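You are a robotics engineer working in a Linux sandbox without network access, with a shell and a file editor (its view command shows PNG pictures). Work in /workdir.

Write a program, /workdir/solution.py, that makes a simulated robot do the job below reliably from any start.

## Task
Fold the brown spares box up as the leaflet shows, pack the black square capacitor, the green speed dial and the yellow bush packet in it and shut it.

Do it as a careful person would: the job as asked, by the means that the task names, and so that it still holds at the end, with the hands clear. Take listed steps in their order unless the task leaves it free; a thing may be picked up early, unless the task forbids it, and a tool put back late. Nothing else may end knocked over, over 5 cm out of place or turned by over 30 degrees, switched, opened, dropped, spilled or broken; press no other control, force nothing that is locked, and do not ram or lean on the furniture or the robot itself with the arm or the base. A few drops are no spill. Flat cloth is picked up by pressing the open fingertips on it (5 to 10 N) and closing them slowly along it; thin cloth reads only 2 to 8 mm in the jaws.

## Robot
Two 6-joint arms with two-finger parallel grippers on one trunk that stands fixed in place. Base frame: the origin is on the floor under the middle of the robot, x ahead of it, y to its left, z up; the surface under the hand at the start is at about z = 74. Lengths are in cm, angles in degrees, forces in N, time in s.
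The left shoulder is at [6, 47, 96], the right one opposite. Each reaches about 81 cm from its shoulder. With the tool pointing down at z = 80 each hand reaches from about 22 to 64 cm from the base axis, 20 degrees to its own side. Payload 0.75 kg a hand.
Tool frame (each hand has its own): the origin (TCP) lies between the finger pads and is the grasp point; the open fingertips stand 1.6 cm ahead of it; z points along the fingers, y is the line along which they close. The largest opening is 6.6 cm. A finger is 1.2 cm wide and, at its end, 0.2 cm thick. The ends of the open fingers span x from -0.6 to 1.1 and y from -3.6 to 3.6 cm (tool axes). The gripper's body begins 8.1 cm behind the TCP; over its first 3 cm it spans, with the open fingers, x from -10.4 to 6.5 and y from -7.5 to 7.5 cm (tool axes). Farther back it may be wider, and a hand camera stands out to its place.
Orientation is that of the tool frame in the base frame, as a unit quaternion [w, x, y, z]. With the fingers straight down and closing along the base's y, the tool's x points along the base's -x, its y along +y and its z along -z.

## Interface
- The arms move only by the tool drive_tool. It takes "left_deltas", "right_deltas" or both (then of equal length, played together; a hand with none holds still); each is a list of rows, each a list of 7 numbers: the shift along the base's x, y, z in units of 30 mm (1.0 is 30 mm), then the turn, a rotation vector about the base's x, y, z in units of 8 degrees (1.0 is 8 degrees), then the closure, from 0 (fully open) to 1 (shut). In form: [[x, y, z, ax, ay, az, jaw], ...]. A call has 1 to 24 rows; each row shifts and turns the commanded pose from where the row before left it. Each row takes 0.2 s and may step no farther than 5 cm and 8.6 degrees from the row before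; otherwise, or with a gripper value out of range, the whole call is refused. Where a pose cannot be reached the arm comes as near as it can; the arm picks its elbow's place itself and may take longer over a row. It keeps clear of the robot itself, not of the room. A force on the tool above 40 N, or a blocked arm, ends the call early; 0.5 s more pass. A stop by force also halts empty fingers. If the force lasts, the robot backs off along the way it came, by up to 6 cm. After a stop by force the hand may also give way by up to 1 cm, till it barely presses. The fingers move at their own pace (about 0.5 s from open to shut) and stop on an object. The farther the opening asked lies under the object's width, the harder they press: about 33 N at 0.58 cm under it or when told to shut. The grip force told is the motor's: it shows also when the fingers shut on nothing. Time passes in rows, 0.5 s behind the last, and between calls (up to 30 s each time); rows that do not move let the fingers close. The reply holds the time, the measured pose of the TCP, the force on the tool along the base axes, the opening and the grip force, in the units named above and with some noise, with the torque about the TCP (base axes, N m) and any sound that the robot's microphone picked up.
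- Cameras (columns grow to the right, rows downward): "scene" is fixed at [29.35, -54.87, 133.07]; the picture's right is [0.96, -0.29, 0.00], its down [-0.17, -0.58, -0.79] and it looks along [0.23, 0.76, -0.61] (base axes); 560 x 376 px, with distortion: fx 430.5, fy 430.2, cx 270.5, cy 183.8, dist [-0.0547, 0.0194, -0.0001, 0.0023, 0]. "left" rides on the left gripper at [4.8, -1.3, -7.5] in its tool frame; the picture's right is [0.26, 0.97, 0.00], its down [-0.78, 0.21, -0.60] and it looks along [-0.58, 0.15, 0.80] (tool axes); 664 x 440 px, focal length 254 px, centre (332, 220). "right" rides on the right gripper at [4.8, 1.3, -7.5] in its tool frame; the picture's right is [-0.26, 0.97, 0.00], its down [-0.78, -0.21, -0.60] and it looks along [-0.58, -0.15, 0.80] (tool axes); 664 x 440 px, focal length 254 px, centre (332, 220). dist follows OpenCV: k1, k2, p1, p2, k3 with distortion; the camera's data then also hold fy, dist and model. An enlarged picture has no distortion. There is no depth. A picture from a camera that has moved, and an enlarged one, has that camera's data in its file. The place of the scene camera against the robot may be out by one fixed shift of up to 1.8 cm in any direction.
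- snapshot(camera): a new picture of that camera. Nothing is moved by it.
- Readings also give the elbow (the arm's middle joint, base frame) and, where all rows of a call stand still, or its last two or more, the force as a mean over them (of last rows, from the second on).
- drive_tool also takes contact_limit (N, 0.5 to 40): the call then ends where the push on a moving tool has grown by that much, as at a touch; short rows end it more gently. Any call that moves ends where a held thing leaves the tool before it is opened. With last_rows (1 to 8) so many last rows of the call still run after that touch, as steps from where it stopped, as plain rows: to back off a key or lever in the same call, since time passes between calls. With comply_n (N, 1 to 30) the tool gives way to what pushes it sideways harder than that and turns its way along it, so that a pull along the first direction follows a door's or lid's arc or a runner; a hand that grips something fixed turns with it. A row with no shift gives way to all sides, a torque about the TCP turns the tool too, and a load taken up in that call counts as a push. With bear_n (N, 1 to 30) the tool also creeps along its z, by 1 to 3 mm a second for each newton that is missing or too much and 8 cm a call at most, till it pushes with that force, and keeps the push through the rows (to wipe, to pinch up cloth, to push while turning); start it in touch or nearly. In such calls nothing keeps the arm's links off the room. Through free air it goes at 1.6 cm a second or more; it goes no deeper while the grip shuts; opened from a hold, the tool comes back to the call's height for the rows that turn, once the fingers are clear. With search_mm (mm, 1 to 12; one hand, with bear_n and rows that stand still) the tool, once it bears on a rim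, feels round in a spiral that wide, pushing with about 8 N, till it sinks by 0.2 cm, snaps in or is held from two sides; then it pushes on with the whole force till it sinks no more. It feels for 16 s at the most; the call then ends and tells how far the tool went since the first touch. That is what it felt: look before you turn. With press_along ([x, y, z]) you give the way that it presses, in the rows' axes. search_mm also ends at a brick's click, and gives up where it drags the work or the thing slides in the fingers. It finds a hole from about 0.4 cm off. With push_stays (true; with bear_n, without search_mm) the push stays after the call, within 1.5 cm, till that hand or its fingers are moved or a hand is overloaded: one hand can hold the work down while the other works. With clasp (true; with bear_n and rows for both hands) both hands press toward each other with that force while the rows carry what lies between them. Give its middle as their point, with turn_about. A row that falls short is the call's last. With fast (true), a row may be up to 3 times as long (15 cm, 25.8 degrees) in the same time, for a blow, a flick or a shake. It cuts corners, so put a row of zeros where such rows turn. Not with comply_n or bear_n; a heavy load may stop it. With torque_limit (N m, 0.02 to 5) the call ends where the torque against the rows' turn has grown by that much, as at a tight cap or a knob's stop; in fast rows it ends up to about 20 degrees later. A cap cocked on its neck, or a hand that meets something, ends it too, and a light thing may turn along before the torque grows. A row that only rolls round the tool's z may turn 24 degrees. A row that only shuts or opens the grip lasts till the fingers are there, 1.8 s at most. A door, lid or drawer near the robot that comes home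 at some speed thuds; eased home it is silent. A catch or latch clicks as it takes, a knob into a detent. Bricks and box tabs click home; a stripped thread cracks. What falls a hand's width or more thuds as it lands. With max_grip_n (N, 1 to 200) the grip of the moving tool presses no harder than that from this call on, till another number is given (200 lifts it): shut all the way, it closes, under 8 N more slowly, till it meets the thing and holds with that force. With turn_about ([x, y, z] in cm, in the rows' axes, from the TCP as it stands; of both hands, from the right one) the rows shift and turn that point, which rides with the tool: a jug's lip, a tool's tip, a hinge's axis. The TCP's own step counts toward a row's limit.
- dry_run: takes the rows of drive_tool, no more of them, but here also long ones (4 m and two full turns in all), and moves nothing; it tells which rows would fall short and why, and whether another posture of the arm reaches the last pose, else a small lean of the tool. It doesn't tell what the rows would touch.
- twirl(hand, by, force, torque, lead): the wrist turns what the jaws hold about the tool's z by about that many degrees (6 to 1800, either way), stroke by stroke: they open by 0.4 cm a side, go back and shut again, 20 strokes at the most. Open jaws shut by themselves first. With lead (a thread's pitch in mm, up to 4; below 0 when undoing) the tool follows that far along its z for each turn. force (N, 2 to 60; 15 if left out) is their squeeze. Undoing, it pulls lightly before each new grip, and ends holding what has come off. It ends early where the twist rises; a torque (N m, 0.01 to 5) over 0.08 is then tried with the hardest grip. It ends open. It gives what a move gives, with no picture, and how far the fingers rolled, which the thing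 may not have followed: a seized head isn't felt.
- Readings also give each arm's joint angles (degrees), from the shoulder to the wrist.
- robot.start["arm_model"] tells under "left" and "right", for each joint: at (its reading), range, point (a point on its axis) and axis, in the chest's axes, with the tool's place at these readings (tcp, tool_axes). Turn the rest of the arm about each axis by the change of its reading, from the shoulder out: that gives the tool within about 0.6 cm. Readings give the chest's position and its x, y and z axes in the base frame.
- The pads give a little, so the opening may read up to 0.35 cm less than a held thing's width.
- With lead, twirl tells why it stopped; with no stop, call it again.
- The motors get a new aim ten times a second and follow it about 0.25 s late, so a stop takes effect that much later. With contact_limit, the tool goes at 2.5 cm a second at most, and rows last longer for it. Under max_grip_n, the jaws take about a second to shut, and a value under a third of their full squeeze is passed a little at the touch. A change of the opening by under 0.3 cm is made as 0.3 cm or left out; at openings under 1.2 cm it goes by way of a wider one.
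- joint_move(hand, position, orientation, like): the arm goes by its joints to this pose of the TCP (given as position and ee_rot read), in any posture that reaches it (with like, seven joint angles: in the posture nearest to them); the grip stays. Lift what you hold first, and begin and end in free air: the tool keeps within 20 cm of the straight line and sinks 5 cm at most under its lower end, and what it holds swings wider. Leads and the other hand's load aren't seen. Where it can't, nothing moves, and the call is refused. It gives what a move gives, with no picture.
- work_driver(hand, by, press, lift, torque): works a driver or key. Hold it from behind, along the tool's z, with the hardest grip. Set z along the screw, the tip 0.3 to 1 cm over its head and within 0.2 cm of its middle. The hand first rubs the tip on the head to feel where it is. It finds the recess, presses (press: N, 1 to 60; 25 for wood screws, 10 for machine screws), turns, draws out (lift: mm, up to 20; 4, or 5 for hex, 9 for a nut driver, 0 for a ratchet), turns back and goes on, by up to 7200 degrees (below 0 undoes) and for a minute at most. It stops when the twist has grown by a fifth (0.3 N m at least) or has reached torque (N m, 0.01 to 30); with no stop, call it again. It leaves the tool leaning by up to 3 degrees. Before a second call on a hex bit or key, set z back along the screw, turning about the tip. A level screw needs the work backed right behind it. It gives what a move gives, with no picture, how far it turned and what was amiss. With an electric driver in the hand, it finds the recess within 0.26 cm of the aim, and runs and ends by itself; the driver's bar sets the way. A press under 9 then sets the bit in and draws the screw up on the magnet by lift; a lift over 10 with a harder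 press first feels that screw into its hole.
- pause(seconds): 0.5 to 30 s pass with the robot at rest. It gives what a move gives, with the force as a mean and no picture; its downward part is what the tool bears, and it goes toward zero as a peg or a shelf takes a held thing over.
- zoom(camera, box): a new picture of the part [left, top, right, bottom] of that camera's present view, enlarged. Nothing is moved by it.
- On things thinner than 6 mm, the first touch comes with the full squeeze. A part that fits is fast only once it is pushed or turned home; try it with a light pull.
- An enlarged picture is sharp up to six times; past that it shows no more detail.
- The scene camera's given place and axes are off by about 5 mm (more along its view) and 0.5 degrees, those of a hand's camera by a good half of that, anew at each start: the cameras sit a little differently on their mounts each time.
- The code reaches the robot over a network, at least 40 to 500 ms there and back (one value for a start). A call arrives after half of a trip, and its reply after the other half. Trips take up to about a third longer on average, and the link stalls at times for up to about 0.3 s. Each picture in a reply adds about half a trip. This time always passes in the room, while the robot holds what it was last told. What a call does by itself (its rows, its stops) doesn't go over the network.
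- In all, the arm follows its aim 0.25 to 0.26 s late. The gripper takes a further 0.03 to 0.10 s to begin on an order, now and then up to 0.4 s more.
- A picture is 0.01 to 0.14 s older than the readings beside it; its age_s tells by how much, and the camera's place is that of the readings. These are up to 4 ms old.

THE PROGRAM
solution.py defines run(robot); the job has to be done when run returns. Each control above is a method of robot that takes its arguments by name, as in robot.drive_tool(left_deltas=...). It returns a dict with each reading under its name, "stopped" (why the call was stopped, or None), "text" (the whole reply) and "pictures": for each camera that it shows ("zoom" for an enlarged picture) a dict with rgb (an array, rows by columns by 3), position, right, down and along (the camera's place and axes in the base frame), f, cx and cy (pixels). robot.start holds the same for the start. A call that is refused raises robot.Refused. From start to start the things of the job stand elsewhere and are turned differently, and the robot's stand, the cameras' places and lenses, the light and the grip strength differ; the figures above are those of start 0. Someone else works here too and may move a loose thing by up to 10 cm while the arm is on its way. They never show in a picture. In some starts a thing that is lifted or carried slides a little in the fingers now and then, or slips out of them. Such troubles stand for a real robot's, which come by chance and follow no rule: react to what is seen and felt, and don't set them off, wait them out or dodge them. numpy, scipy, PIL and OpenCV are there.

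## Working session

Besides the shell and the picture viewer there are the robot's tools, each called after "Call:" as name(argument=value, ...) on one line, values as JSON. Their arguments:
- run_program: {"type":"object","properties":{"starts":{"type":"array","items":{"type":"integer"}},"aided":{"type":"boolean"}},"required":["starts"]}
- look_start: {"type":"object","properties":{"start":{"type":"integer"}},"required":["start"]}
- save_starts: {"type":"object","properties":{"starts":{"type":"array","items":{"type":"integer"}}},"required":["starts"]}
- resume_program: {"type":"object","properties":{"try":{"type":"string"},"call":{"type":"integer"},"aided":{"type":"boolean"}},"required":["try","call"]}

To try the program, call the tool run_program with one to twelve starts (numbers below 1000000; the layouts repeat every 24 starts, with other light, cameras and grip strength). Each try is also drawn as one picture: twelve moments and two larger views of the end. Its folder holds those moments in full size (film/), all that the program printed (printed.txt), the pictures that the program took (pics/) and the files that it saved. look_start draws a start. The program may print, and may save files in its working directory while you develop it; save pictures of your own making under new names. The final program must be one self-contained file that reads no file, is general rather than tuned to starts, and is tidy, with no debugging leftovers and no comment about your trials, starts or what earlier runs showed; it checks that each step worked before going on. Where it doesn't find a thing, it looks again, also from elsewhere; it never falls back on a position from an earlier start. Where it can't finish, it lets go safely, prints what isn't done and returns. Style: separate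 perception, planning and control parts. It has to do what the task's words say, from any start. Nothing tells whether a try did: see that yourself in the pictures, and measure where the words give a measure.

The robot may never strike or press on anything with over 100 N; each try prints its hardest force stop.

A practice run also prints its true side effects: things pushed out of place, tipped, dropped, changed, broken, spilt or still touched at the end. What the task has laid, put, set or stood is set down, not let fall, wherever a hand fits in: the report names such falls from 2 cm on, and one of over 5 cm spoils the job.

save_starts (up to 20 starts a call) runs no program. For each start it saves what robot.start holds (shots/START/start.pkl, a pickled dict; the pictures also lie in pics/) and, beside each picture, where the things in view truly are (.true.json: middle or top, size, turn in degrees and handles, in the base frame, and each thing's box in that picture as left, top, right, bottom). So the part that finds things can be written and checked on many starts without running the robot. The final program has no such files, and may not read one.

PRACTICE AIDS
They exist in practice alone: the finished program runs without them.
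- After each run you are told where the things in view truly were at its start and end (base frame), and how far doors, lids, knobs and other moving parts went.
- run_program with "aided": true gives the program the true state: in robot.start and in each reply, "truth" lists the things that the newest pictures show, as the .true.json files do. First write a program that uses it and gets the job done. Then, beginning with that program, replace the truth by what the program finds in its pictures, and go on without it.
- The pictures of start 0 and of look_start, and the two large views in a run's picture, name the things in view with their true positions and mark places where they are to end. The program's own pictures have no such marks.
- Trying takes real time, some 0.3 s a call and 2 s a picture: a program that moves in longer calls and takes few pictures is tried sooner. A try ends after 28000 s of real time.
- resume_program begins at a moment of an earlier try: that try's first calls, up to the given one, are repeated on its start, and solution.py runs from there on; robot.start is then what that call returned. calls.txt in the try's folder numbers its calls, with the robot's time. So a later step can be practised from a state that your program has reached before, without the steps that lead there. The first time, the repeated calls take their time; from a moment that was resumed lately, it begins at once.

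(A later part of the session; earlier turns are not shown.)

```bash
cd /workdir/dev; cat plan.py
```

```text
from itertools import product
from scipy.spatial.distance import cdist
from geom import *

# ---------------------------------------------------------------- planning

PLATFORM_X, PLATFORM_Z = 19.5, 85.0      # the robot's own body, with the room that it wants
CLEAR_Z = TABLE_Z + 9                    # fingertips travel at least this high
WORK_Y = (-24, 50)                       # the stretch of the table that is free
LEAST_EASE = 0.2
CLAMP_Y = 7.9                            # the middle of the finished front wall
WING_ROOM = 6.6                          # the lid's wings come down this far from the middle
SKEWS = (12, -12, 24, -24)
HALF_SHUT = 58                           # the lid's angle when its flap is bent in


def lean(tilt, heading, roll=0.0):
    """Tool axes with the fingers tilted from the vertical toward a heading."""
    out = vec(cosd(heading), sind(heading), 0)
    return frame(out * sind(tilt) - UP * cosd(tilt), np.cross(UP, out)) @ turn(UP, roll)


def pad_axes(inward, tilt, skew, finger, twist=0.0):
    """Tool axes with that finger's pad facing inward, and upward by tilt.

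    The tool leans sideways by skew; twist brings the lower corner of the fingertip to the fore."""
    across = np.cross(UP, inward)
    normal = inward * cosd(tilt) + UP * sind(tilt) + across * np.sign(skew) * np.tan(np.radians(twist))
    down = inward * sind(tilt) - UP * cosd(tilt)
    return frame(down * cosd(skew) + across * sind(skew), -finger * normal)


def bearing_of(side, point):
    reach = point - SHOULDER[side]
    return np.degrees(np.arctan2(reach[1], reach[0]))


def signs(name):
    """On which side of the box (far: 1) and at which end (back: 1) a panel is."""
    return (1 if 'far' in name else -1), (-1 if 'front' in name else 1)


def placed(balls, position, axes):
    return np.c_[balls[:, :3] @ axes.T + position, balls[:, 3]]


def arm_balls(side, q, width):
    position, axes, _, pivots = chain(side, q)
    forearm = np.c_[np.linspace(pivots[3], pivots[2], 7)[1:], np.full(6, 3.2)]
    return np.vstack([placed(gripper_balls(side, width), position, axes), forearm])


def gap(balls, others):
    return (cdist(balls[:, :3], others[:, :3]) - balls[:, 3:] - others[:, 3]).min()


def gap_to_points(balls, points):
    return (cdist(balls[:, :3], points).min(1) - balls[:, 3]).min()


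def gap_to_platform(balls):
    return (np.linalg.norm(np.maximum(balls[:, [0, 2]] - (PLATFORM_X, PLATFORM_Z), 0), axis=1) - balls[:, 3]).min()


def height_of(balls):
    """How high the balls stay over the table, and over whatever may stand beside the stretch that the box needs."""
    beside = np.maximum(WORK_Y[0] - balls[:, 1], balls[:, 1] - WORK_Y[1])
    height, clutter = balls[:, 2] - TABLE_Z, np.where(balls[:, 1] > 0, 8.5, 5.0)
    return (np.minimum(height, np.hypot(np.minimum(beside, 0), np.maximum(height - clutter, 0))) - balls[:, 3]).min()


class Stance:
    """One way to take a fingertip through some steps, and how much room the arm has on it.

    It begins at a ready point above the first step. ease is the scarcest margin, as a share of what is wanted."""

    def __init__(self, side, finger, steps, rims, ready=None):
        self.side, self.finger, self.steps, self.axes = side, finger, steps, steps[0].axes
        first = steps[0].point
        self.ready = replace(steps[0], point=vec(*first[:2], max(CLEAR_Z, first[2] + 3.5)) if ready is None else ready)
        self.ease, self.stretch, margins, balls, postures = -np.inf, np.inf, [], [], []
        for step in [self.ready] + steps[:-1:max(1, len(steps) // 4)] + steps[-1:]:
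            position = step.point - step.axes @ fingertip(finger, step.width)
            q = inverse(side, position, step.axes)
            if q is None or postures and np.abs(q - postures[-1]).max() > 120:
                return
            stretch = np.linalg.norm(position - step.axes[:, 2] * HAND - SHOULDER[side])
            self.stretch = min(self.stretch, stretch)
            margins += [(60.3 - stretch) / 2.5, (JOINT_HIGH[1] - q[1]) / 8, (JOINT_HIGH[4] - q[4]) / 10,
                        (175 - np.abs(q[[2, 3, 5]]).max()) / 15, (q[4] - 5) / 12]
            postures.append(q)
            balls.append(arm_balls(side, q, step.width))
        self.start, self.balls = postures[0], np.vstack(balls)
        self.ease = min(*margins, gap_to_platform(self.balls) + 0.5, height_of(self.balls) / 2.5, gap_to_points(self.balls, rims) / 2)

    def follow_box(self, old, new):
        """Carries the steps along with a box that has shifted."""
        spin = new.axes @ old.axes.T
        self.steps = [replace(step, point=new.at(*old.local(step.point)), axes=spin @ step.axes) for step in self.steps]


def best(stances):
    """The stance with most room; earlier ones win where there is plenty."""
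    stance = max(stances, key=lambda s: min(s.ease, 1.2))
    if stance.ease < LEAST_EASE:
        raise Trouble('no arm can get at it there')
    return stance


def rate_pairs(firsts, seconds):
    usable = [[s for s in stances if s.ease > 0] for stances in (firsts, seconds)]
    top = (0.0, None, None)
    for a, b in product(*usable):
        if min(a.ease, b.ease, 1.3) > top[0]:
            top = max(top, (min(a.ease, b.ease, (gap(a.balls, b.balls) - 1.5) / 3, 1.3), a, b), key=lambda pair: pair[0])
    return top


def best_pair(firsts, seconds):
    """The two stances, one for each arm, that leave most room."""
    ease, first, second = rate_pairs(firsts, seconds)
    if ease < LEAST_EASE:
        raise Trouble('the arms cannot get at it there')
    return first, second


def resting(side):
    s = 1 if side == 'left' else -1
    point = vec(33, s * 30, 99)
    return Stance(side, 0, [Step(point, lean(10, -s * 30), OPEN)], ZERO[None], ready=point)


HOME = {side: resting(side).start for side in SHOULDER}


def plan_route(now, goals, widths, rims):
    """Joint angles through which the arms swing to their goals, clear of each other and of all on the table."""
    def room(state):
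        balls = {side: np.vstack([arm_balls(side, q, widths[side]), placed(finger_balls(widths[side]), *forward(side, q))])
                 for side, q in state.items()}
        moving = np.vstack([balls[side] for side in goals])
        return min(gap(*balls.values()) - 4, height_of(moving) - 6, gap_to_points(moving, rims) - 2, gap_to_platform(moving) - 0.5)

    def raised(state):
        poses = {side: forward(side, state[side]) for side in goals}
        higher = {side: inverse(side, p + UP * np.clip(98 - p[2], 0, 10), R) for side, (p, R) in poses.items()}
        return state | {side: q for side, q in higher.items() if q is not None and np.abs(q - state[side]).max() < 60}

    mix = lambda left, right: {'left': left['left'], 'right': right['right']}
    end, home = now | goals, now | {side: HOME[side] for side in goals}
    wanted, rated = min(0, room(now), room(end)) - 0.3, []
    for a, b in ((now, end), (raised(now), raised(end))):
        for between in ([], [mix(b, a)], [mix(a, b)], [mix(home, a), mix(home, b)], [mix(a, home), mix(b, home)],
                        [home, mix(home, b)], [home, mix(b, home)]):
            states = [now, a, *between, b, end]
            legs = [(p, q) for p, q in zip(states, states[1:]) if any(np.abs(p[s] - q[s]).max() > 0.05 for s in goals)]
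            least = min((room({s: p[s] + (q[s] - p[s]) * share for s in p}) for p, q in legs
                         for share in np.linspace(0.05, 1, 14)), default=0.0)
            rated.append((least, [{side: q[side] for side in goals} for _, q in legs]))
            if least >= wanted:
                return rated[-1][1]
    least, route = max(rated, key=lambda pair: pair[0])
    if least < wanted - 2.5:
        raise Trouble('there is no clear way for the arms')
    return route


def viewing(side, target, tilt, heading, distance, across, rims):
    """A stance in which the camera has the target in the part of its picture that the fingers leave clear."""
    sight = lean(tilt, heading)[:, 2]
    axes = frame(sight, across) @ turn(Y, 13) @ turn(UP, 15 if side == 'left' else -15)
    point = target - sight * distance + axes @ (fingertip(0, OPEN) - CAMERA[side])
    return Stance(side, 0, [Step(point, axes, OPEN)], rims, ready=point)


def plan_look(box, focus, distance):
    """Two views of the box, one from each side."""
    target, rims = box.at(*focus, 2), box.rims()
    views = {'left': product((25, 33, 42), (-90, -70, -50, -30)), 'right': product((28, 36, 44), (55, 35, 75, 15))}
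    return best_pair(*[[viewing(side, target, *view, distance, box.axes @ Y, rims) for view in own] for side, own in views.items()])


def plan_peek(box, target, holder, headings=(45, 60, 30, 75)):
    """A slanting view of a spot for the free hand, while the other holds on."""
    side, s = OTHER[holder.side], 1 if holder.side == 'left' else -1
    views = [viewing(side, target, tilt, box.yaw + s * heading, 33, box.axes @ Y, box.rims())
             for heading, tilt in product(headings, (40, 33, 48))]
    return best_pair(views, [holder])[0]


def plan_calibration(box):
    """Pairs of views of the flat blank with the wrists turned in many ways."""
    rims, pairs = box.rims(), []
    for tilt, aside, roll, distance in ((12, 0, 60, 24), (40, 25, 120, 30), (42, -30, 20, 26), (20, -20, -60, 30), (38, 20, -120, 24)):
        options = []
        for side, y, s in (('left', 17, 1), ('right', -7, -1)):
            target = box.at(0, y)
            headings = [bearing_of(side, target) + s * (aside + more) for more in (0, -25, 25)]
            options.append([viewing(side, target, tilt + more, heading, distance, lean(0, heading, s * roll)[:, 1], rims)
                            for more, heading in product((0, 8, 16, 24), headings)])
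        ease, *pair = rate_pairs(*options)
        if ease > 0.3:
            pairs.append(pair)
    return pairs


def pressing_stances(side, points, rims, tilts=(15, 23, 30, 37, 45)):
    """Ways to press with the shut fingers on these points. An arm that is folded tight is too stiff for it."""
    heading = bearing_of(side, points[0])
    stances = [Stance(side, 0, [Step(p, lean(tilt, heading + aside, roll), 0.0) for p in points], rims)
               for tilt, aside, roll in product(tilts, (0, -20, 20, -40, 40), (0, -45, 45, -90, 90, -140, 140))]
    for stance in stances:
        stance.ease = min(stance.ease, (stance.stretch - 19) / 11)
    return stances


def holders(side, box, spots, rims=None):
    rims = box.rims() if rims is None else rims
    return [stance for spot in spots for stance in pressing_stances(side, [box.at(*spot, CARD)], rims)]


def plan_drag(box, goal):
    """Both hands press on the blank and slide it."""
    rims = np.vstack([box.rims(), goal.rims()])
    front = (-11.5, -5) if box.angles['inner'] < 5 else (-2, -5) if box.angles['front'] < 20 else (2, -1)
    spots = {'right': product((0, 4, -3), front), 'left': product((0, 4), (19, 15, 11, 23))}
    options = [[stance for spot in own for stance in
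                pressing_stances(side, [box.at(*spot, CARD), goal.at(*spot, CARD)], rims, (15, 8, 23, 30, 37))]
               for side, own in spots.items()]
    return best_pair(*options)


@dataclass
class Fold:
    """A panel that is lifted off the table and folded over. Places are in the box frame."""
    name: str
    inward: np.ndarray
    width: float
    pry_at: tuple
    crease_at: tuple
    hold_at: tuple
    worker: str
    tilts: tuple

    def point(self, box, at, angle):
        """Where the pad's tip is when it holds the panel at this angle."""
        hinge, inward = box.at(*at, CARD / 2), box.axes @ self.inward
        out = -inward * cosd(angle) + UP * sind(angle)
        if angle <= 90:
            return hinge + out * self.width - UP * min(1.3, self.width * sind(angle)) - inward * 0.15
        return hinge + out * (self.width - 1.3) + (-inward * sind(angle) - UP * cosd(angle)) * 0.25


FOLDS = {fold.name: fold for fold in (
    Fold('far side', -X, 5.25, (HALF, -2), (HALF, 5), ((-5, -5), (-5, -2), (-3, -3)), 'left', (12,)),
    Fold('near side', X, 5.25, (-HALF, -2), (-HALF, 5), ((5, -5), (5, -2), (5, 0), (3, -3)), 'left', (10,)),
    Fold('inner', Y, 5.15, (0, -13.8), (0, -13.8), ((0, 4), (0, 2)), 'right', (20,)),
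    Fold('far wing', -X, 4.42, (WING_X, 20.5), (WING_X, 24), ((-5.5, 16.5), (-5.5, 19)), 'left', (12,)),
    Fold('near wing', X, 4.42, (-WING_X, 20.5), (-WING_X, 23), ((2, 16.5), (4, 18), (4, 20.5)), 'left', (10, 20)),
    Fold('flap', -Y, 4.49, (-1, FLAP_Y), (1, FLAP_Y), ((-3, 16.5), (0, 16.5)), 'left', (25,)),
)}


def plan_fold(box, fold, limit):
    inward = box.axes @ fold.inward
    path = [fold.point(box, fold.pry_at, 0) - inward * 1.2, fold.point(box, fold.pry_at, 70),
            fold.point(box, fold.crease_at, 30) - inward * 1.5, fold.point(box, fold.crease_at, limit)]
    rims = box.rims([name for name in PANELS if fold.name in (name, PANELS[name][0])])
    workers = [Stance(fold.worker, finger, [Step(p, pad_axes(inward, tilt, skew, finger, 15), OPEN) for p in path], rims)
               for tilt, skew, finger in product(fold.tilts, SKEWS, (1, -1))]
    return best_pair(workers, holders(OTHER[fold.worker], box, fold.hold_at))


def ear_point(box, name, angle, lever=4.4):
    """Where a fingertip is when it holds the ear at this angle from outside."""
    s, e = signs(name)
    wall = box.angles[PANELS[name][0]]
    hinge = vec(s * (HALF + 1.6 * cosd(wall)), e * EAR_Y, 1.7)
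    flat, inward = Y * e, vec(-s * sind(wall), 0, cosd(wall))
    along, outside = flat * cosd(angle) + inward * sind(angle), flat * sind(angle) - inward * cosd(angle)
    x, y, _ = hinge + along * lever + outside * (0.15 + 0.7 * abs(sind(angle)))
    return box.at(x, y, np.interp(angle, (0, 35, 70, 150), (2.7, 3.0, 2.5, 1.7)))


def plan_ear(box, name):
    s, e = signs(name)
    side = 'left' if e > 0 else 'right'
    rims, inward = box.rims([name]), -s * box.axes @ X
    path = [ear_point(box, name, min(box.angles[name] - 40, 20), 5.5), ear_point(box, name, 90), ear_point(box, name, 130)]
    workers = [Stance(side, finger, [Step(p, pad_axes(inward, 10, skew * s * e, finger), width)
                                     for p, width in zip(path, (OPEN, 3.5, 3.5))], rims)
               for skew, finger in product((20, 28, 12), (1, -1))]
    return best_pair(workers, holders(OTHER[side], box, [(-s * x, -e * y) for x, y in ((2, 3), (2, 11), (4, -3))], rims))


def plan_nudge(box, name, angle):
    """The shut fingers lean a standing side wall over to this angle."""
    s, _ = signs(name)
    outside = 1 if angle > box.angles[name] else -1
    inward, rims = -s * box.axes @ X, box.rims([name, name.replace('side', 'back ear')])
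    spot = lambda a, off: box.at(s * (HALF + WALL * cosd(a) + outside * off), 4.5, 4.2)
    path = [spot(box.angles[name], 2.2), spot(angle, 0.5)]
    workers = [Stance('left', 0, [Step(p, pad_axes(inward, 8, skew * s, finger), 0.0) for p in path], rims)
               for skew, finger in product((20, 28, 12, 36), (1, -1))]
    return best_pair(workers, holders('right', box, [(-s * x, y) for x, y in ((2, -3), (2, 0), (4, 3))]))


def plan_pull(box):
    """The right hand stands the inner wall up, pinches it and draws the front wall up by it."""
    rims, inward, fold = box.rims(WALLS), box.axes @ Y, FOLDS['inner']
    along = lambda a: vec(0, -cosd(a), sind(a))

    def pinch(front, tilt):
        crease = vec(0, -HALF, CARD / 2) + WALL * along(front) + 0.67 * along((front + 90 - tilt) / 2)
        return box.at(*(crease + np.interp(front, (0, 25), (3.0, 2.1)) * along(90 - tilt)))

    workers = []
    for skew, finger in product((0, *SKEWS), (1, -1)):
        axes = lambda tilt: pad_axes(inward, tilt, skew, finger)
        steps = [Step(fold.point(box, (0, -14.1), box.angles['inner']) - inward * 1.8, axes(15), OPEN)]
        steps += [Step(pinch(front, tilt), axes(tilt), 0.0) for front, tilt in zip(np.linspace(0, 84, 9), np.linspace(15, 2, 9))]
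        workers.append(Stance('right', finger, steps, rims))
    return best_pair(workers, holders('left', box, ((0, -2), (0, 0)), rims))


# The leading fingertip's way over the front wall: y from the wall's foot, z, the tool's tilt, the opening.
ROLL = ((-8.5, 7.5, 30, 0), (-5.2, 8.3, 30, 0), (-3.2, 9.0, 30, 0), (-1.2, 9.3, 30, 2), (0.6, 9.0, 30, 4), (1.7, 8.3, 30, 5.5),
        (2.2, 7.6, 28, 5.5), (2.5, 6.9, 26, 5.3), (2.8, 6.0, 23, 5.0), (3.0, 5.0, 19, 4.6), (3.2, 4.0, 14, 4.2),
        (3.2, 3.0, 9, 3.9), (3.0, 2.0, 4, 3.6), (2.7, 1.4, 0, 3.2))
# Where the inner wall is already bent far over, the trailing finger first stands the front wall up.
SECOND_ROLL = ((-2.0, 8.2, 42, 6.6), (1.5, 8.2, 42, 6.6), (4.1, 8.2, 42, 6.6), (3.5, 6.8, 33, 5.2), (3.2, 5.6, 24, 4.5), *ROLL[-5:])


def plan_roll(box):
    """The right hand rolls the inner wall over and clamps it; the left holds the base and then lies across the rim."""
    rims, inward = box.rims(WALLS), box.axes @ Y
    axes, point = lean(66, box.yaw - 90), box.at(6, -CLAMP_Y - 1.3, 6.0)
    presser = Stance('left', 0, [Step(point, axes, 0.0)], rims, ready=point - axes[:, 2] * 6 + UP * 4)
    way = ROLL if sum(box.angles[name] for name in WALLS) < 115 else SECOND_ROLL
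    worker = Stance('right', 1, [Step(box.at(-4, y - HALF, z), pad_axes(inward, tilt, -12, -1), width) for y, z, tilt, width in way], rims)
    return *best_pair([worker], holders('left', box, ((0, 2), (0, 4)), rims)), best([presser])


def plan_carry(box, goal):
    """The right hand takes the finished tray by its front wall."""
    rims = box.rims((*WALLS, 'near front ear', 'far front ear'))
    return best(Stance('right', 0, [Step(b.at(0, -CLAMP_Y, 2.2), pad_axes(b.axes @ Y, 0, skew, finger), 3.5) for b in (box, goal)], rims)
                for skew, finger in product((0, *SKEWS), (1, -1)))


def plan_item_look(box, target):
    """Two views of a spot on the table, both from the robot's side."""
    rims = box.rims()
    return best_pair(*[[viewing(side, target + Y * s * 5, tilt, -s * heading, distance, Y, rims)
                        for distance, tilt, heading in product((36, 42), (25, 35, 45), (30, 50, 10))]
                       for side, s in (('left', 1), ('right', -1))])


def reaching(side, spot, tilt, heading, roll, width, obstacles, lift=0.0):
    """A stance with upright pads on both sides of a spot on the table."""
    axes = lean(tilt, heading, roll)
    point = spot + axes[:, 2] * vec(0.9, 0.9, 0) + UP * (0.6 * sind(tilt) + lift)
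    stance = Stance(side, 0, [Step(point, axes, width)], obstacles, ready=vec(*(point - axes[:, 2] * 9)[:2], CLEAR_Z + 1 + lift))
    fingers = placed(finger_balls(width), point - axes @ fingertip(0, width), axes)
    stance.ease = min(stance.ease, gap_to_points(fingers, obstacles) / 0.6)
    return stance


def plan_pack(box, item, others):
    """How to take the item, and how to set it down in a free quarter of the box."""
    walls = [box.at(*box.local(point)[:2], z) for point in box.rims() if point[2] > TABLE_Z + 4.5 for z in (1, 2.5, 4, 5.4)]
    obstacles = np.vstack(walls + [part for other in others for part in other.parts()])
    slots = [box.at(x, y, CARD) for x, y in product((2.9, -2.9), (3.4, -2.4))]
    slots = [slot for slot in slots if all(np.linalg.norm(slot - other.place) > 4.4 for other in others)]
    takes = []
    for side, tilt, roll, quarter, off in product(SHOULDER, (0, 12, 22, 32, 40, 47, 54), (0, 180), range(4), (0, 12, -12, 24, -24, 36, -36)):
        length, width = item.size[quarter % 2], item.size[1 - quarter % 2]
        span = min(width * cosd(off) + length * abs(sind(off)), np.hypot(length, width))
        take = reaching(side, item.place, tilt, item.yaw + 90 * quarter + off, roll, min(OPEN, max(span, 2 * item.foot) + 2.6), obstacles)
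        if take.ease > 0:
            takes.append((min(take.ease, 0.9) - abs(off) / 60 - 0.5 * (quarter % 2) - tilt / 150, take, tilt, roll, width, 90 * quarter + off))
    for _, take, tilt, roll, width, skew in sorted(takes, key=lambda option: -option[0])[:10]:
        puts = []
        for less, aside, slot in product(range(0, min(tilt, 30) + 1, 10), (0, 25, -25, 50, -50), slots):
            heading = bearing_of(take.side, slot) + aside
            put = reaching(take.side, slot, tilt - less, heading, roll, width + 1.4, obstacles, 2.2 * sind(less))
            corners = np.vstack(replace(item, place=slot, yaw=heading - skew).parts())
            put.ease = min(put.ease, (WING_ROOM - np.abs((corners - box.origin) @ box.axes[:, 0]).max()) / 1.8)
            puts.append(put)
        put = max(puts, key=lambda stance: min(stance.ease, 0.9), default=None)
        if put and put.ease > LEAST_EASE:
            take.ready, put.ready = replace(take.ready, width=OPEN), replace(put.ready, width=0.0)
            return take, put
    raise Trouble(f'no hand can get at the {item.name}')


def lid_edge(box, angle, radius=20.6):
    """A point on the back wall and lid, swung up together about the back wall's foot."""
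    return box.at(0, HALF + radius * cosd(angle), CARD / 2 + radius * sind(angle))


def lid_face(box, angle, radius=5.2):
    """Where a fingertip pushes on the outside of the lid while the back wall stands upright."""
    return box.at(0, HALF - radius * sind(angle), 5.47 + radius * cosd(angle))


def lid_angle(box, point):
    _, y, z = box.local(point)
    return np.degrees(np.arctan2(HALF - y, z - 5.47))


def straddling(box, angle, finger):
    """One open finger holds the lid at this angle; the other stands behind the back wall and keeps the box from sliding."""
    point = lid_face(box, angle)
    tilt = min(48, np.degrees(np.arccos((HALF + 0.1 - box.local(point)[1]) / OPEN)))
    return Step(point, pad_axes(-box.axes @ Y, tilt, 0, -finger), OPEN)


def flap_face(box, lid, flap, radius):
    """Where a fingertip pushes on the outside of the flap."""
    out = lambda angle: box.axes @ vec(0, -sind(angle), cosd(angle))
    return box.at(0, HALF, 5.47) + out(lid) * 15.3 + out(lid + flap) * radius + out(lid + flap - 90) * 0.4


def plan_lid_hold(box):
    """The right fingers lie across the near side wall, out of the lid's way."""
    rims = box.rims()
    return best(Stance('right', 0, [Step(box.at(-6.9, -3.7, 5.5), lean(tilt, box.yaw + heading, roll), 0.0)], rims)
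                for tilt, heading, roll in product((55, 60, 50), (45, 30, 55), (180, 0)))


def plan_lid_lift(box):
    """The left hand pinches the flap and draws lid and back wall up by it."""
    inward, rims = box.axes @ Y, box.rims(['flap'])
    tilts = {a: np.interp(a, (0, 60), (box.angles['flap'] - 85, 32)) for a in range(0, 61, 10)}
    along = lambda tilt: UP * cosd(tilt) - inward * sind(tilt)
    grip = lambda a: lid_edge(box, a, 20.6 + min(a, 10) * 0.04) + along(tilts[a]) * 1.5
    return best(Stance('left', 0, [Step(grip(a), pad_axes(inward, tilt, skew, finger), 4.0) for a, tilt in tilts.items()], rims)
                for skew, finger in product((0, *SKEWS), (1, -1)))


def plan_lid_sweep(box):
    """The left fingers get behind the lid, stand the back wall up, and come to straddle the lid's crease."""
    inward, rims, stances = box.axes @ Y, box.rims(PANELS), []
    under = lambda a: lid_edge(box, a, 20.5) - (inward * cosd(64) + UP * sind(64)) * np.interp(a, (22, 70), (4.5, 3.5)) + inward * 0.6
    lifting = [under(22) + inward * 4, *map(under, range(22, 71, 12)), lid_edge(box, 77, 12), lid_edge(box, 88, 10)]
    for roll, finger in product((180, 0), (1, -1)):
        if box.angles['back'] + box.angles['lid'] < 75:
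            steps = [Step(point, lean(48, box.yaw - 90, roll), 0.0) for point in lifting] + [replace(straddling(box, 8, finger), width=0.0)]
            steps += [straddling(box, angle, finger) for angle in (13, 28, 43)]
        else:
            steps = [Step(box.at(0, y, 8.4), pad_axes(-inward, 55, 0, -finger), OPEN) for y in (17, 11, 8, 6.3, 4.8)]
        steps += [straddling(box, angle, finger) for angle in (HALF_SHUT, 90)]
        stances.append(Stance('left', finger, steps, rims, ready=steps[0].point + UP * 9 + inward * 3))
    return best(stances)


def tucking(box, lid):
    """Where a fingertip keeps the flap within the front wall as the lid comes down."""
    flap, radius = np.interp(lid, (56, 66, 74, 81), (114, 120, 117, 107)), np.interp(lid, (72, 81), (2.6, 1.6))
    return flap_face(box, lid, flap, radius)


def plan_tuck(box):
    """The right fingers bend the flap in under the half shut lid, and lead it down behind the front wall."""
    rims = box.rims(PANELS)
    points = [flap_face(box, box.angles['lid'], flap, 3.2) for flap in (25, 50, 72, 92, 112)] + [tucking(box, 81)]
    return best(Stance('right', 0, [Step(point, lean(tilt, box.yaw + heading, roll), 0.0) for point in points],
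                       rims, ready=box.at(0, -15, 14)) for tilt, heading, roll in product((45, 40, 35), (75, 60, 45), (180, 0)))


def plan_lid_press(box):
    """The right fingers press the tucked lid down."""
    points, rims = (lid_face(box, box.angles['lid'], 13) + UP * 2, box.at(0, -5, 6.5)), box.rims(PANELS)
    return best(Stance('right', 0, [Step(point, lean(tilt, box.yaw + heading, roll), 0.0) for point in points], rims)
                for tilt, heading, roll in product((45, 40, 35), (75, 60, 45), (180, 0)))


def plan_lift(box):
    return plan_lid_lift(box), plan_lid_hold(box)


def plan_shut(box):
    plan_tuck(box.folded({'lid': HALF_SHUT}))
    return plan_lid_sweep(box), plan_lid_hold(box)
```

```bash
cd /workdir/dev; cat geom.py ctl.py
```

```text
from dataclasses import dataclass, replace
import numpy as np
from scipy.spatial.transform import Rotation


class Trouble(Exception):
    """A step could not be carried out."""


# ---------------------------------------------------------------- geometry

X, Y, UP = np.eye(3)
ZERO = np.zeros(3)
TABLE_Z = 74.0


def vec(*values):
    return np.array(values, float)


def unit(v):
    return np.asarray(v, float) / np.linalg.norm(v)


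def rotation(rotvec):
    return Rotation.from_rotvec(rotvec).as_matrix()


def rotvec(matrix):
    return Rotation.from_matrix(matrix).as_rotvec()


def turn(axis, degrees):
    return rotation(unit(axis) * np.radians(degrees))


def _about_z(a):
    c, s = np.cos(a), np.sin(a)
    return np.array([[c, -s, 0], [s, c, 0], [0, 0, 1]])


def _about_y(a):
    c, s = np.cos(a), np.sin(a)
    return np.array([[c, 0, s], [0, 1, 0], [-s, 0, c]])


def frame(z, y):
    """The axes whose z is given and whose y is as near as can be to the given one."""
    z = unit(z)
    y = unit(np.asarray(y, float) - z * (z @ y))
    return np.column_stack([np.cross(y, z), y, z])


def sind(degrees):
    return np.sin(np.radians(degrees))


def cosd(degrees):
    return np.cos(np.radians(degrees))


def wrap(degrees):
    return (degrees + 180) % 360 - 180


# ---------------------------------------------------------------- the box
# Box frame: origin on the table under the middle of the base, y toward the lid, z up.

CARD = 0.3
HALF = 8.15
WALL = 5.3
EAR_Y = 7.82
WING_X = 7.7
FLAP_Y = 28.76


def _strip(x0, y0, x1, y1):
    return [(-x0, y0), (x0, y0), (x1, y1), (-x1, y1)]


def _panels():
    """name: (parent, a point of its crease, the crease's axis, outline when flat)"""
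    inner = [(7.84, -14.14), (7.5, -18.95), (6.2, -18.95), (6.1, -19.25), (3.0, -19.25), (2.9, -18.95)]
    panels = {
        'base': (None, (0, 0), X, _strip(HALF, -HALF, HALF, HALF)),
        'front': ('base', (0, -HALF), -X, _strip(8.28, -HALF, 8.28, -13.47)),
        'top': ('front', (0, -13.47), -X, _strip(7.84, -13.47, 7.84, -14.14)),
        'inner': ('top', (0, -14.14), -X, inner + [(-x, y) for x, y in inner[::-1]]),
        'back': ('base', (0, HALF), X, _strip(HALF, HALF, HALF, 13.46)),
        'lid': ('back', (0, 13.46), X, _strip(WING_X, 13.46, WING_X, FLAP_Y)),
        'flap': ('lid', (0, FLAP_Y), X, _strip(7.2, FLAP_Y, 6.05, 33.25)),
    }
    ear = [(8.44, EAR_Y), (13.21, EAR_Y), (13.21, 11.6), (12.2, 13.7), (8.44, 13.7)]
    wing = [(7.7, 14.2), (8.45, 14.3), (9.35, 14.8), (10.3, 15.85), (11.05, 17.15), (12.1, 18.95),
            (12.15, 26.4), (7.7, 27.95)]
    for end, s in (('near', -1), ('far', 1)):
        side = [(s * HALF, -EAR_Y), (s * 13.4, -EAR_Y), (s * 13.4, EAR_Y), (s * HALF, EAR_Y)]
        panels[end + ' side'] = ('base', (s * HALF, 0), -s * Y, side)
        panels[end + ' front ear'] = (end + ' side', (0, -EAR_Y), -X, [(s * x, -y) for x, y in ear])
        panels[end + ' back ear'] = (end + ' side', (0, EAR_Y), X, [(s * x, y) for x, y in ear])
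        panels[end + ' wing'] = ('lid', (s * WING_X, 0), -s * Y, [(s * x, y) for x, y in wing])
    return panels


PANELS = _panels()
CREASES = list(PANELS)[1:]
SIDES = ('far side', 'near side')
WALLS = ('front', 'top', 'inner')


def panel_poses(angles):
    """For each panel the turn and shift that take it from the flat blank to where these creases put it."""
    poses = {}
    for name, (parent, point, axis, _) in PANELS.items():
        if parent is None:
            poses[name] = (np.eye(3), ZERO)
            continue
        pivot = vec(*point, CARD / 2)
        own = turn(axis, angles.get(name, 0.0))
        R, t = poses[parent]
        poses[name] = (R @ own, R @ (pivot - own @ pivot) + t)
    return poses


class Box:
    """Where the box lies and how far each crease is folded."""

    def __init__(self, x, y, yaw, angles=None):
        self.origin, self.yaw, self.axes = vec(x, y, TABLE_Z), yaw, turn(UP, yaw)
        self.angles = dict.fromkeys(CREASES, 0.0) | (angles or {})

    def at(self, x, y, z=0.0):
        return self.origin + self.axes @ vec(x, y, z)

    def local(self, point):
        return self.axes.T @ (point - self.origin)

    def folded(self, angles):
        return Box(*self.origin[:2], self.yaw, self.angles | angles)

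    def shifted(self, shift):
        return Box(*(self.origin + shift)[:2], self.yaw, self.angles)

    def covers(self, point, margin=0.0):
        """Whether the point is over the base, and by this margin within its walls."""
        return np.abs(self.local(point)[:2]).max() < HALF - margin

    def rims(self, without=()):
        """Points along the edges of all that stands up from the table."""
        points = [vec(0, 0, -50)[None]]
        for name, (R, t) in panel_poses(self.angles).items():
            corners = np.array([R @ vec(x, y, CARD / 2) + t for x, y in PANELS[name][3]])
            if name not in without and corners[:, 2].max() > 1.0:
                points += [np.linspace(a, b, int(np.linalg.norm(b - a)) + 2)
                           for a, b in zip(corners, np.roll(corners, -1, 0))]
        return np.vstack(points) @ self.axes.T + self.origin


@dataclass
class Item:
    """A thing to pack: a block to grip, perhaps on a round foot; the squeeze that it bears; and where it was seen."""
    name: str
    colour: str
    size: tuple
    foot: float
    squeeze: float
    place: np.ndarray = None
    yaw: float = 0.0

    def parts(self):
        """The corners of its convex parts."""
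        length, width, height = self.size
        parts = [[(x * length / 2, y * width / 2, z) for z in (height, 0) for x, y in ((1, 1), (-1, 1), (-1, -1), (1, -1))]]
        if self.foot:
            parts.append([(self.foot * cosd(a), self.foot * sind(a), z) for z in (0.4, 0) for a in range(0, 360, 24)])
        return [np.array(part) @ _about_z(np.radians(self.yaw)).T + self.place for part in parts]


ITEMS = (Item('black square capacitor', 'black', (4.7, 2.9, 1.9), 0.0, 14),
         Item('green speed dial', 'green', (3.7, 0.9, 1.9), 2.0, 14),
         Item('yellow bush packet', 'yellow', (5.0, 3.2, 1.8), 0.0, 7))


# ---------------------------------------------------------------- the arms

SHOULDER = {'left': vec(6, 47, 96), 'right': vec(6, -47, 96)}
JOINT_SIGN = {'left': vec(-1, 1, 1, -1, 1, -1), 'right': np.ones(6)}
JOINT_LOW = vec(-175, -104, 2, -175, -105, -175)
JOINT_HIGH = vec(175, 70, 178, 175, 126, 175)
UPPER_ARM, FOREARM, HAND = vec(6, 0, 30), 30.0, 20.0
OTHER = {'left': 'right', 'right': 'left'}
CAMERA = {'left': vec(4.8, -1.3, -7.5), 'right': vec(4.8, 1.3, -7.5)}
OPEN = 6.6


@dataclass
class Step:
    """Where the working fingertip is to go; what is left out stays as it is."""
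    point: np.ndarray = None
    axes: np.ndarray = None
    width: float = None
    push: np.ndarray = None
    rows: int = 1


def fingertip(finger, width):
    """The tip of one pad (finger 1 or -1), or the point between the two (0), in the tool frame."""
    return vec(0.25, finger * width / 2, 1.6)


def gripper_balls(side, width):
    """The gripper, but for its fingertips, as balls (x, y, z, radius) in the tool frame."""
    balls = [(0.1, s * (width / 2 + 0.7 * r), z, r) for s in (1, -1) for z, r in ((-4, 1.2), (-7, 1.8))]
    balls += [(-0.3, y, -9.8, 2.2) for y in (-5.5, -2.75, 0, 2.75, 5.5)]
    balls += [(0, 0, z, 3.5) for z in (-13, -16.5, -20)]
    balls += [(-8, 0, -11.7, 2.9), (-4.5, 0, -12.5, 2.3), (4.8, CAMERA[side][1], -8.3, 2.0)]
    return np.array(balls)


def finger_balls(width):
    return np.array([(0.25 + a * x, s * (width / 2 + r), z, r) for s in (1, -1) for a in (1, -1)
                     for x, z, r in ((0.4, 1.1, 0.3), (0.9, -0.6, 0.5), (1.3, -2.4, 0.8), (1.6, -4.0, 1.1))])


def chain(side, joints):
    """Tool position and axes, and the axis and a point of each joint."""
    q = np.radians(joints) * JOINT_SIGN[side]
    shoulder = SHOULDER[side]
    R1 = _about_z(q[0])
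    R2 = R1 @ _about_y(q[1])
    R3 = R2 @ _about_y(q[2])
    R4 = R3 @ _about_z(q[3])
    R5 = R4 @ _about_y(q[4])
    R6 = R5 @ _about_z(q[5])
    elbow = shoulder + R2 @ UPPER_ARM
    wrist = elbow + R3[:, 2] * FOREARM
    axes = np.array([UP, R1[:, 1], R1[:, 1], R3[:, 2], R4[:, 1], R5[:, 2]]) * JOINT_SIGN[side][:, None]
    return wrist + R6[:, 2] * HAND, R6, axes, np.array([shoulder, shoulder, elbow, wrist, wrist, wrist])


def forward(side, joints):
    return chain(side, joints)[:2]


def jacobian(side, joints, point=ZERO):
    p, R, axes, pivots = chain(side, joints)
    return np.vstack([np.cross(axes, p + R @ point - pivots).T, axes.T])


def inverse(side, p, R):
    """Joint angles for a tool pose, elbow up; None where it is out of reach."""
    w = p - R[:, 2] * HAND - SHOULDER[side]
    upper, offset = np.linalg.norm(UPPER_ARM), np.arctan2(UPPER_ARM[0], UPPER_ARM[2])
    c = (w @ w - upper ** 2 - FOREARM ** 2) / (2 * upper * FOREARM)
    if abs(c) > 1:
        return None
    bend, waist = np.arccos(c), np.arctan2(w[1], w[0])
    lift = np.arctan2(np.hypot(w[0], w[1]), w[2]) - np.arctan2(FOREARM * np.sin(bend), upper + FOREARM * c)
    M = (_about_z(waist) @ _about_y(lift + bend)).T @ R
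    q = [waist, lift - offset, bend + offset, np.arctan2(M[1, 2], M[0, 2]), np.arccos(np.clip(M[2, 2], -1, 1)),
         np.arctan2(M[2, 1], -M[2, 0])]
    return np.degrees(q) * JOINT_SIGN[side]
import re
from dataclasses import dataclass, replace
from geom import *

# ---------------------------------------------------------------- control

JOINT_PLAY = vec(0.15, 0.6, 0.4, 0.12, 0.2, 0.12)      # degrees by which friction holds each joint back
JOINT_STIFFNESS = vec(70, 265, 280, 25, 100, 20)       # N m per radian


class Arm:
    """One soft arm. Its command leads the pose aimed at by the joints' play and by the push that is wanted."""

    def __init__(self, side, reply):
        self.side = side
        self.finger = 0
        self.error = np.zeros(6)       # by how many degrees each joint is truly beyond its reading
        self.read(reply)
        self.width = min(OPEN, self.opening)
        self.restart()

    def read(self, reply):
        side = self.side
        w, x, y, z = reply[side + '_ee_rot']
        position, axes = vec(*reply[side + '_position']), Rotation.from_quat([x, y, z, w]).as_matrix()
        self.force = vec(*reply[side + '_wrist_force'])
        self.opening = reply[side + '_width']
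        q = np.delete(vec(*reply[side + '_joint angles']), 2)
        weights = vec(1, 1, 1, 5, 5, 5)
        for _ in range(2):
            p, R = forward(side, q)
            J = jacobian(side, q) * weights[:, None]
            rest = np.r_[position - p, rotvec(axes @ R.T)] * weights
            q = q + np.degrees(np.linalg.solve(J.T @ J + 0.5 * np.eye(6), J.T @ rest))
        self.joints = q + self.error

    def correct(self, change):
        """Takes in that the joints are this much farther from their readings."""
        self.error, self.joints = self.error + change, self.joints + change
        self.aim, self.command = self.aim + change, self.command + change

    @property
    def axes(self):
        return forward(self.side, self.joints)[1]

    @property
    def offset(self):
        return fingertip(self.finger, self.width)

    @property
    def tip(self):
        p, R = forward(self.side, self.joints)
        return p + R @ self.offset

    @property
    def target(self):
        p, R = forward(self.side, self.aim)
        return p + R @ self.offset

    def restart(self):
        """After a stop the robot's command is the measured pose."""
        self.aim, self.command = self.joints.copy(), self.joints.copy()
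        self.lead, self.travel, self.push = np.zeros(6), np.zeros(6), ZERO

    def resync(self):
        """In free air the command is the measured pose plus the play of each joint's last way."""
        lead = np.clip(self.command - self.joints, -JOINT_PLAY, JOINT_PLAY)
        self.lead = np.where(np.abs(self.travel) > 0.6, np.sign(self.travel) * JOINT_PLAY, lead)
        self.aim, self.command, self.push = self.joints.copy(), self.joints + self.lead, ZERO

    def row(self, shift=ZERO, spin=ZERO):
        return [*map(float, shift / 3), *map(float, spin / 8), float(np.clip(1 - self.width / OPEN, 0, 1))]

    def rows_to_joints(self, q):
        change = q - self.aim
        self.lead = np.clip(self.lead + 25 * change, -JOINT_PLAY, JOINT_PLAY)
        self.travel = np.where(self.travel * change > 0, self.travel + change, change)
        torque = jacobian(self.side, q, self.offset)[:3].T @ self.push / 100
        p0, R0 = forward(self.side, self.command - self.error)
        self.aim, self.command = q, q + self.lead + np.degrees(torque / JOINT_STIFFNESS)
        p1, R1 = forward(self.side, self.command - self.error)
        shift, spin = p1 - p0, np.degrees(rotvec(R1 @ R0.T))
        count = int(max(1, np.ceil(np.linalg.norm(shift) / 4.9), np.ceil(np.linalg.norm(spin) / 8.5)))
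        return [self.row(shift / count, spin / count)] * count

    def rows_along(self, steps, pace=1.0):
        """Rows that take the working tip through these steps in straight lines, at most pace cm a row."""
        rows, before = [], dict(vars(self))
        self.travel = np.zeros(6)
        for step in steps:
            p0, R0, width0, push0 = self.target, forward(self.side, self.aim)[1], self.width, self.push
            p1 = p0 if step.point is None else step.point
            spin = ZERO if step.axes is None else rotvec(step.axes @ R0.T)
            width1 = width0 if step.width is None else step.width
            push1 = push0 if step.push is None else step.push
            count = int(max(step.rows, np.ceil(np.linalg.norm(p1 - p0) / pace), np.ceil(np.linalg.norm(spin) / 0.12)))
            for share in np.arange(1, count + 1) / count:
                self.width, self.push = width0 + (width1 - width0) * share, push0 + (push1 - push0) * share
                axes = rotation(spin * share) @ R0
                q = inverse(self.side, p0 + (p1 - p0) * share - axes @ self.offset, axes)
                if q is None or np.abs(q - self.aim).max() > 60:
                    vars(self).update(before)
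                    raise Trouble(f'the {self.side} hand cannot reach {np.round(p1, 1)}')
                rows += self.rows_to_joints(q)
        return rows

    def rows_relaxing(self, leaving):
        """Rows that take the strain off a tip in contact, but for that along the way by which it will leave."""
        lag, axes = self.tip - self.target, forward(self.side, self.aim)[1]
        q = inverse(self.side, self.tip - leaving * (lag @ leaving) - axes @ self.offset, axes)
        self.aim, self.push = self.aim if q is None else q, ZERO
        return self.rows_to_joints(self.aim) + [self.row()]

    def rows_swinging(self, goal, count):
        """Rows that go by the joints, so that no wrist joint runs into its stop."""
        start = self.aim
        self.travel, self.push = np.zeros(6), ZERO
        return [row for share in np.arange(1, count + 1) / count for row in self.rows_to_joints(start + (goal - start) * share)]

    def swing_length(self, goal):
        poses = [forward(self.side, q) for q in np.linspace(self.aim, goal, 9)]
        return int(8 * max(max(np.linalg.norm(b[0] - a[0]) / 4.0, np.linalg.norm(rotvec(b[1] @ a[1].T)) / 0.135)
                           for a, b in zip(poses, poses[1:]))) + 2


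class Hands:
    """Drives the two arms."""

    def __init__(self, robot):
        self.robot = robot
        self.reply = robot.start
        self.clicks = 0
        self.arms = {side: Arm(side, robot.start) for side in SHOULDER}

    def note(self, reply):
        self.reply = reply
        self.clicks += sum(line.count('click') for line in reply['text'].splitlines() if 'heard' in line)
        for arm in self.arms.values():
            arm.read(reply)

    def wait(self, seconds):
        if seconds:
            self.note(self.robot.pause(seconds=seconds))

    def play(self, rows, **options):
        """Plays the rows of one or both arms."""
        count = max(map(len, rows.values()))
        rows = {arm: own + [arm.row()] * (count - len(own)) for arm, own in rows.items()}
        for first in range(0, count, 24):
            deltas = {arm.side + '_deltas': own[first:first + 24] for arm, own in rows.items()}
            try:
                self.note(self.robot.drive_tool(**deltas, **options))
                stopped = self.reply['stopped']
                if any(float(cm) > 1.5 or float(degrees) > 8 for cm, degrees in
                       re.findall(r'short by ([\d.]+) cm and ([\d.]+) degrees', self.reply['text'])):
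                    stopped = 'an arm fell short of its goal'
            except self.robot.Refused as refusal:
                stopped = str(refusal)
            if stopped:
                for arm in rows:
                    arm.restart()
                if 'held thing' in stopped:
                    return
                raise Trouble(stopped)

    def move(self, arm, *steps, pace=2.5, **options):
        self.play({arm: arm.rows_along(steps, pace)}, **options)

    def follow(self, paths, pace):
        """Takes each arm through its steps one by one, and makes up for the height by which friction leaves the tip off."""
        bias = dict.fromkeys(paths, 0.0)
        for steps in zip(*paths.values()):
            self.play({arm: arm.rows_along([replace(step, point=step.point + UP * bias[arm])], pace) for arm, step in zip(paths, steps)})
            for arm, step in zip(paths, steps):
                bias[arm] = np.clip(bias[arm] + 0.8 * (step.point[2] - arm.tip[2]), -1.5, 1.5)

    def settle(self, points, tolerance=0.35):
        """In free air: goes on toward each arm's point till the readings say that it is there."""
        for _ in range(3):
            self.play({arm: arm.rows_along([Step(point, push=ZERO)], 2.5) for arm, point in points.items()})
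            for arm in points:
                arm.resync()
            points = {arm: point for arm, point in points.items() if np.linalg.norm(arm.tip - point) > tolerance}
            if not points:
                break

    def swing(self, goals):
        """In free air: takes the arms by their joints to these angles, in step with each other."""
        count = max(arm.swing_length(q) for arm, q in goals.items())
        self.play({arm: arm.rows_swinging(q, count) for arm, q in goals.items()})
        for arm in goals:
            arm.resync()

    def bear(self, steps, newtons, along=-UP, **options):
        """Goes through each arm's steps while the robot itself keeps the tools pressing."""
        self.play({arm: arm.rows_along(own) for arm, own in steps.items()},
                  bear_n=float(newtons), press_along=list(map(float, along)), **options)

    def land(self, arms, newtons=3):
        """Lets the fingertips sink from just above a surface till they rest there."""
        sinking = arms
        for count in range(5):
            before = {arm: arm.tip[2] for arm in sinking}
            self.bear({arm: [Step(rows=5)] for arm in sinking}, newtons)
            sinking = [arm for arm in sinking if before[arm] - arm.tip[2] > 0.1]
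            if not sinking:
                break
        for arm in arms:
            arm.aim, arm.command = arm.joints.copy(), arm.joints + arm.lead

    def load(self, arms, newtons):
        """Builds up a downward push by stages, since how much of it arrives depends on the posture."""
        for _ in range(3):
            steps = {arm: Step(push=arm.push - UP * 0.4 * (newtons - arm.force[2]), rows=2) for arm in arms if arm.force[2] < newtons - 4}
            if steps:
                self.play({arm: arm.rows_along([step]) for arm, step in steps.items()})

    def press(self, arm, newtons, brace=ZERO):
        """Presses down with a tip that has landed, and keeps pressing."""
        self.load([arm], newtons)
        self.bear({arm: [Step(push=arm.push + brace, rows=6)]}, newtons, push_stays=True)

    def back_off(self, shifts):
        """Leaves contacts in which the robot has shifted the command, and finds the command again."""
        starts = {arm: arm.tip for arm in shifts}
        for _ in range(3):
            before = {arm: arm.joints for arm in shifts}
            self.play({arm: arm.rows_relaxing(unit(shift)) + arm.rows_along([Step(arm.target + shift)], 1.5)
                       for arm, shift in shifts.items()})
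            for arm in shifts:
                arm.travel, arm.command = arm.joints - before[arm], arm.joints + arm.lead
                arm.resync()
            shifts = {arm: shift for arm, shift in shifts.items() if (arm.tip - starts[arm]) @ shift < 0.4 * shift @ shift}
            if not shifts:
                break

    def withdraw(self, arm, shift):
        """Shifts the command as it is, also from a pose that the arm was forced into."""
        count = int(np.linalg.norm(shift)) + 1
        self.play({arm: [arm.row(shift / count)] * count})
        arm.restart()
```

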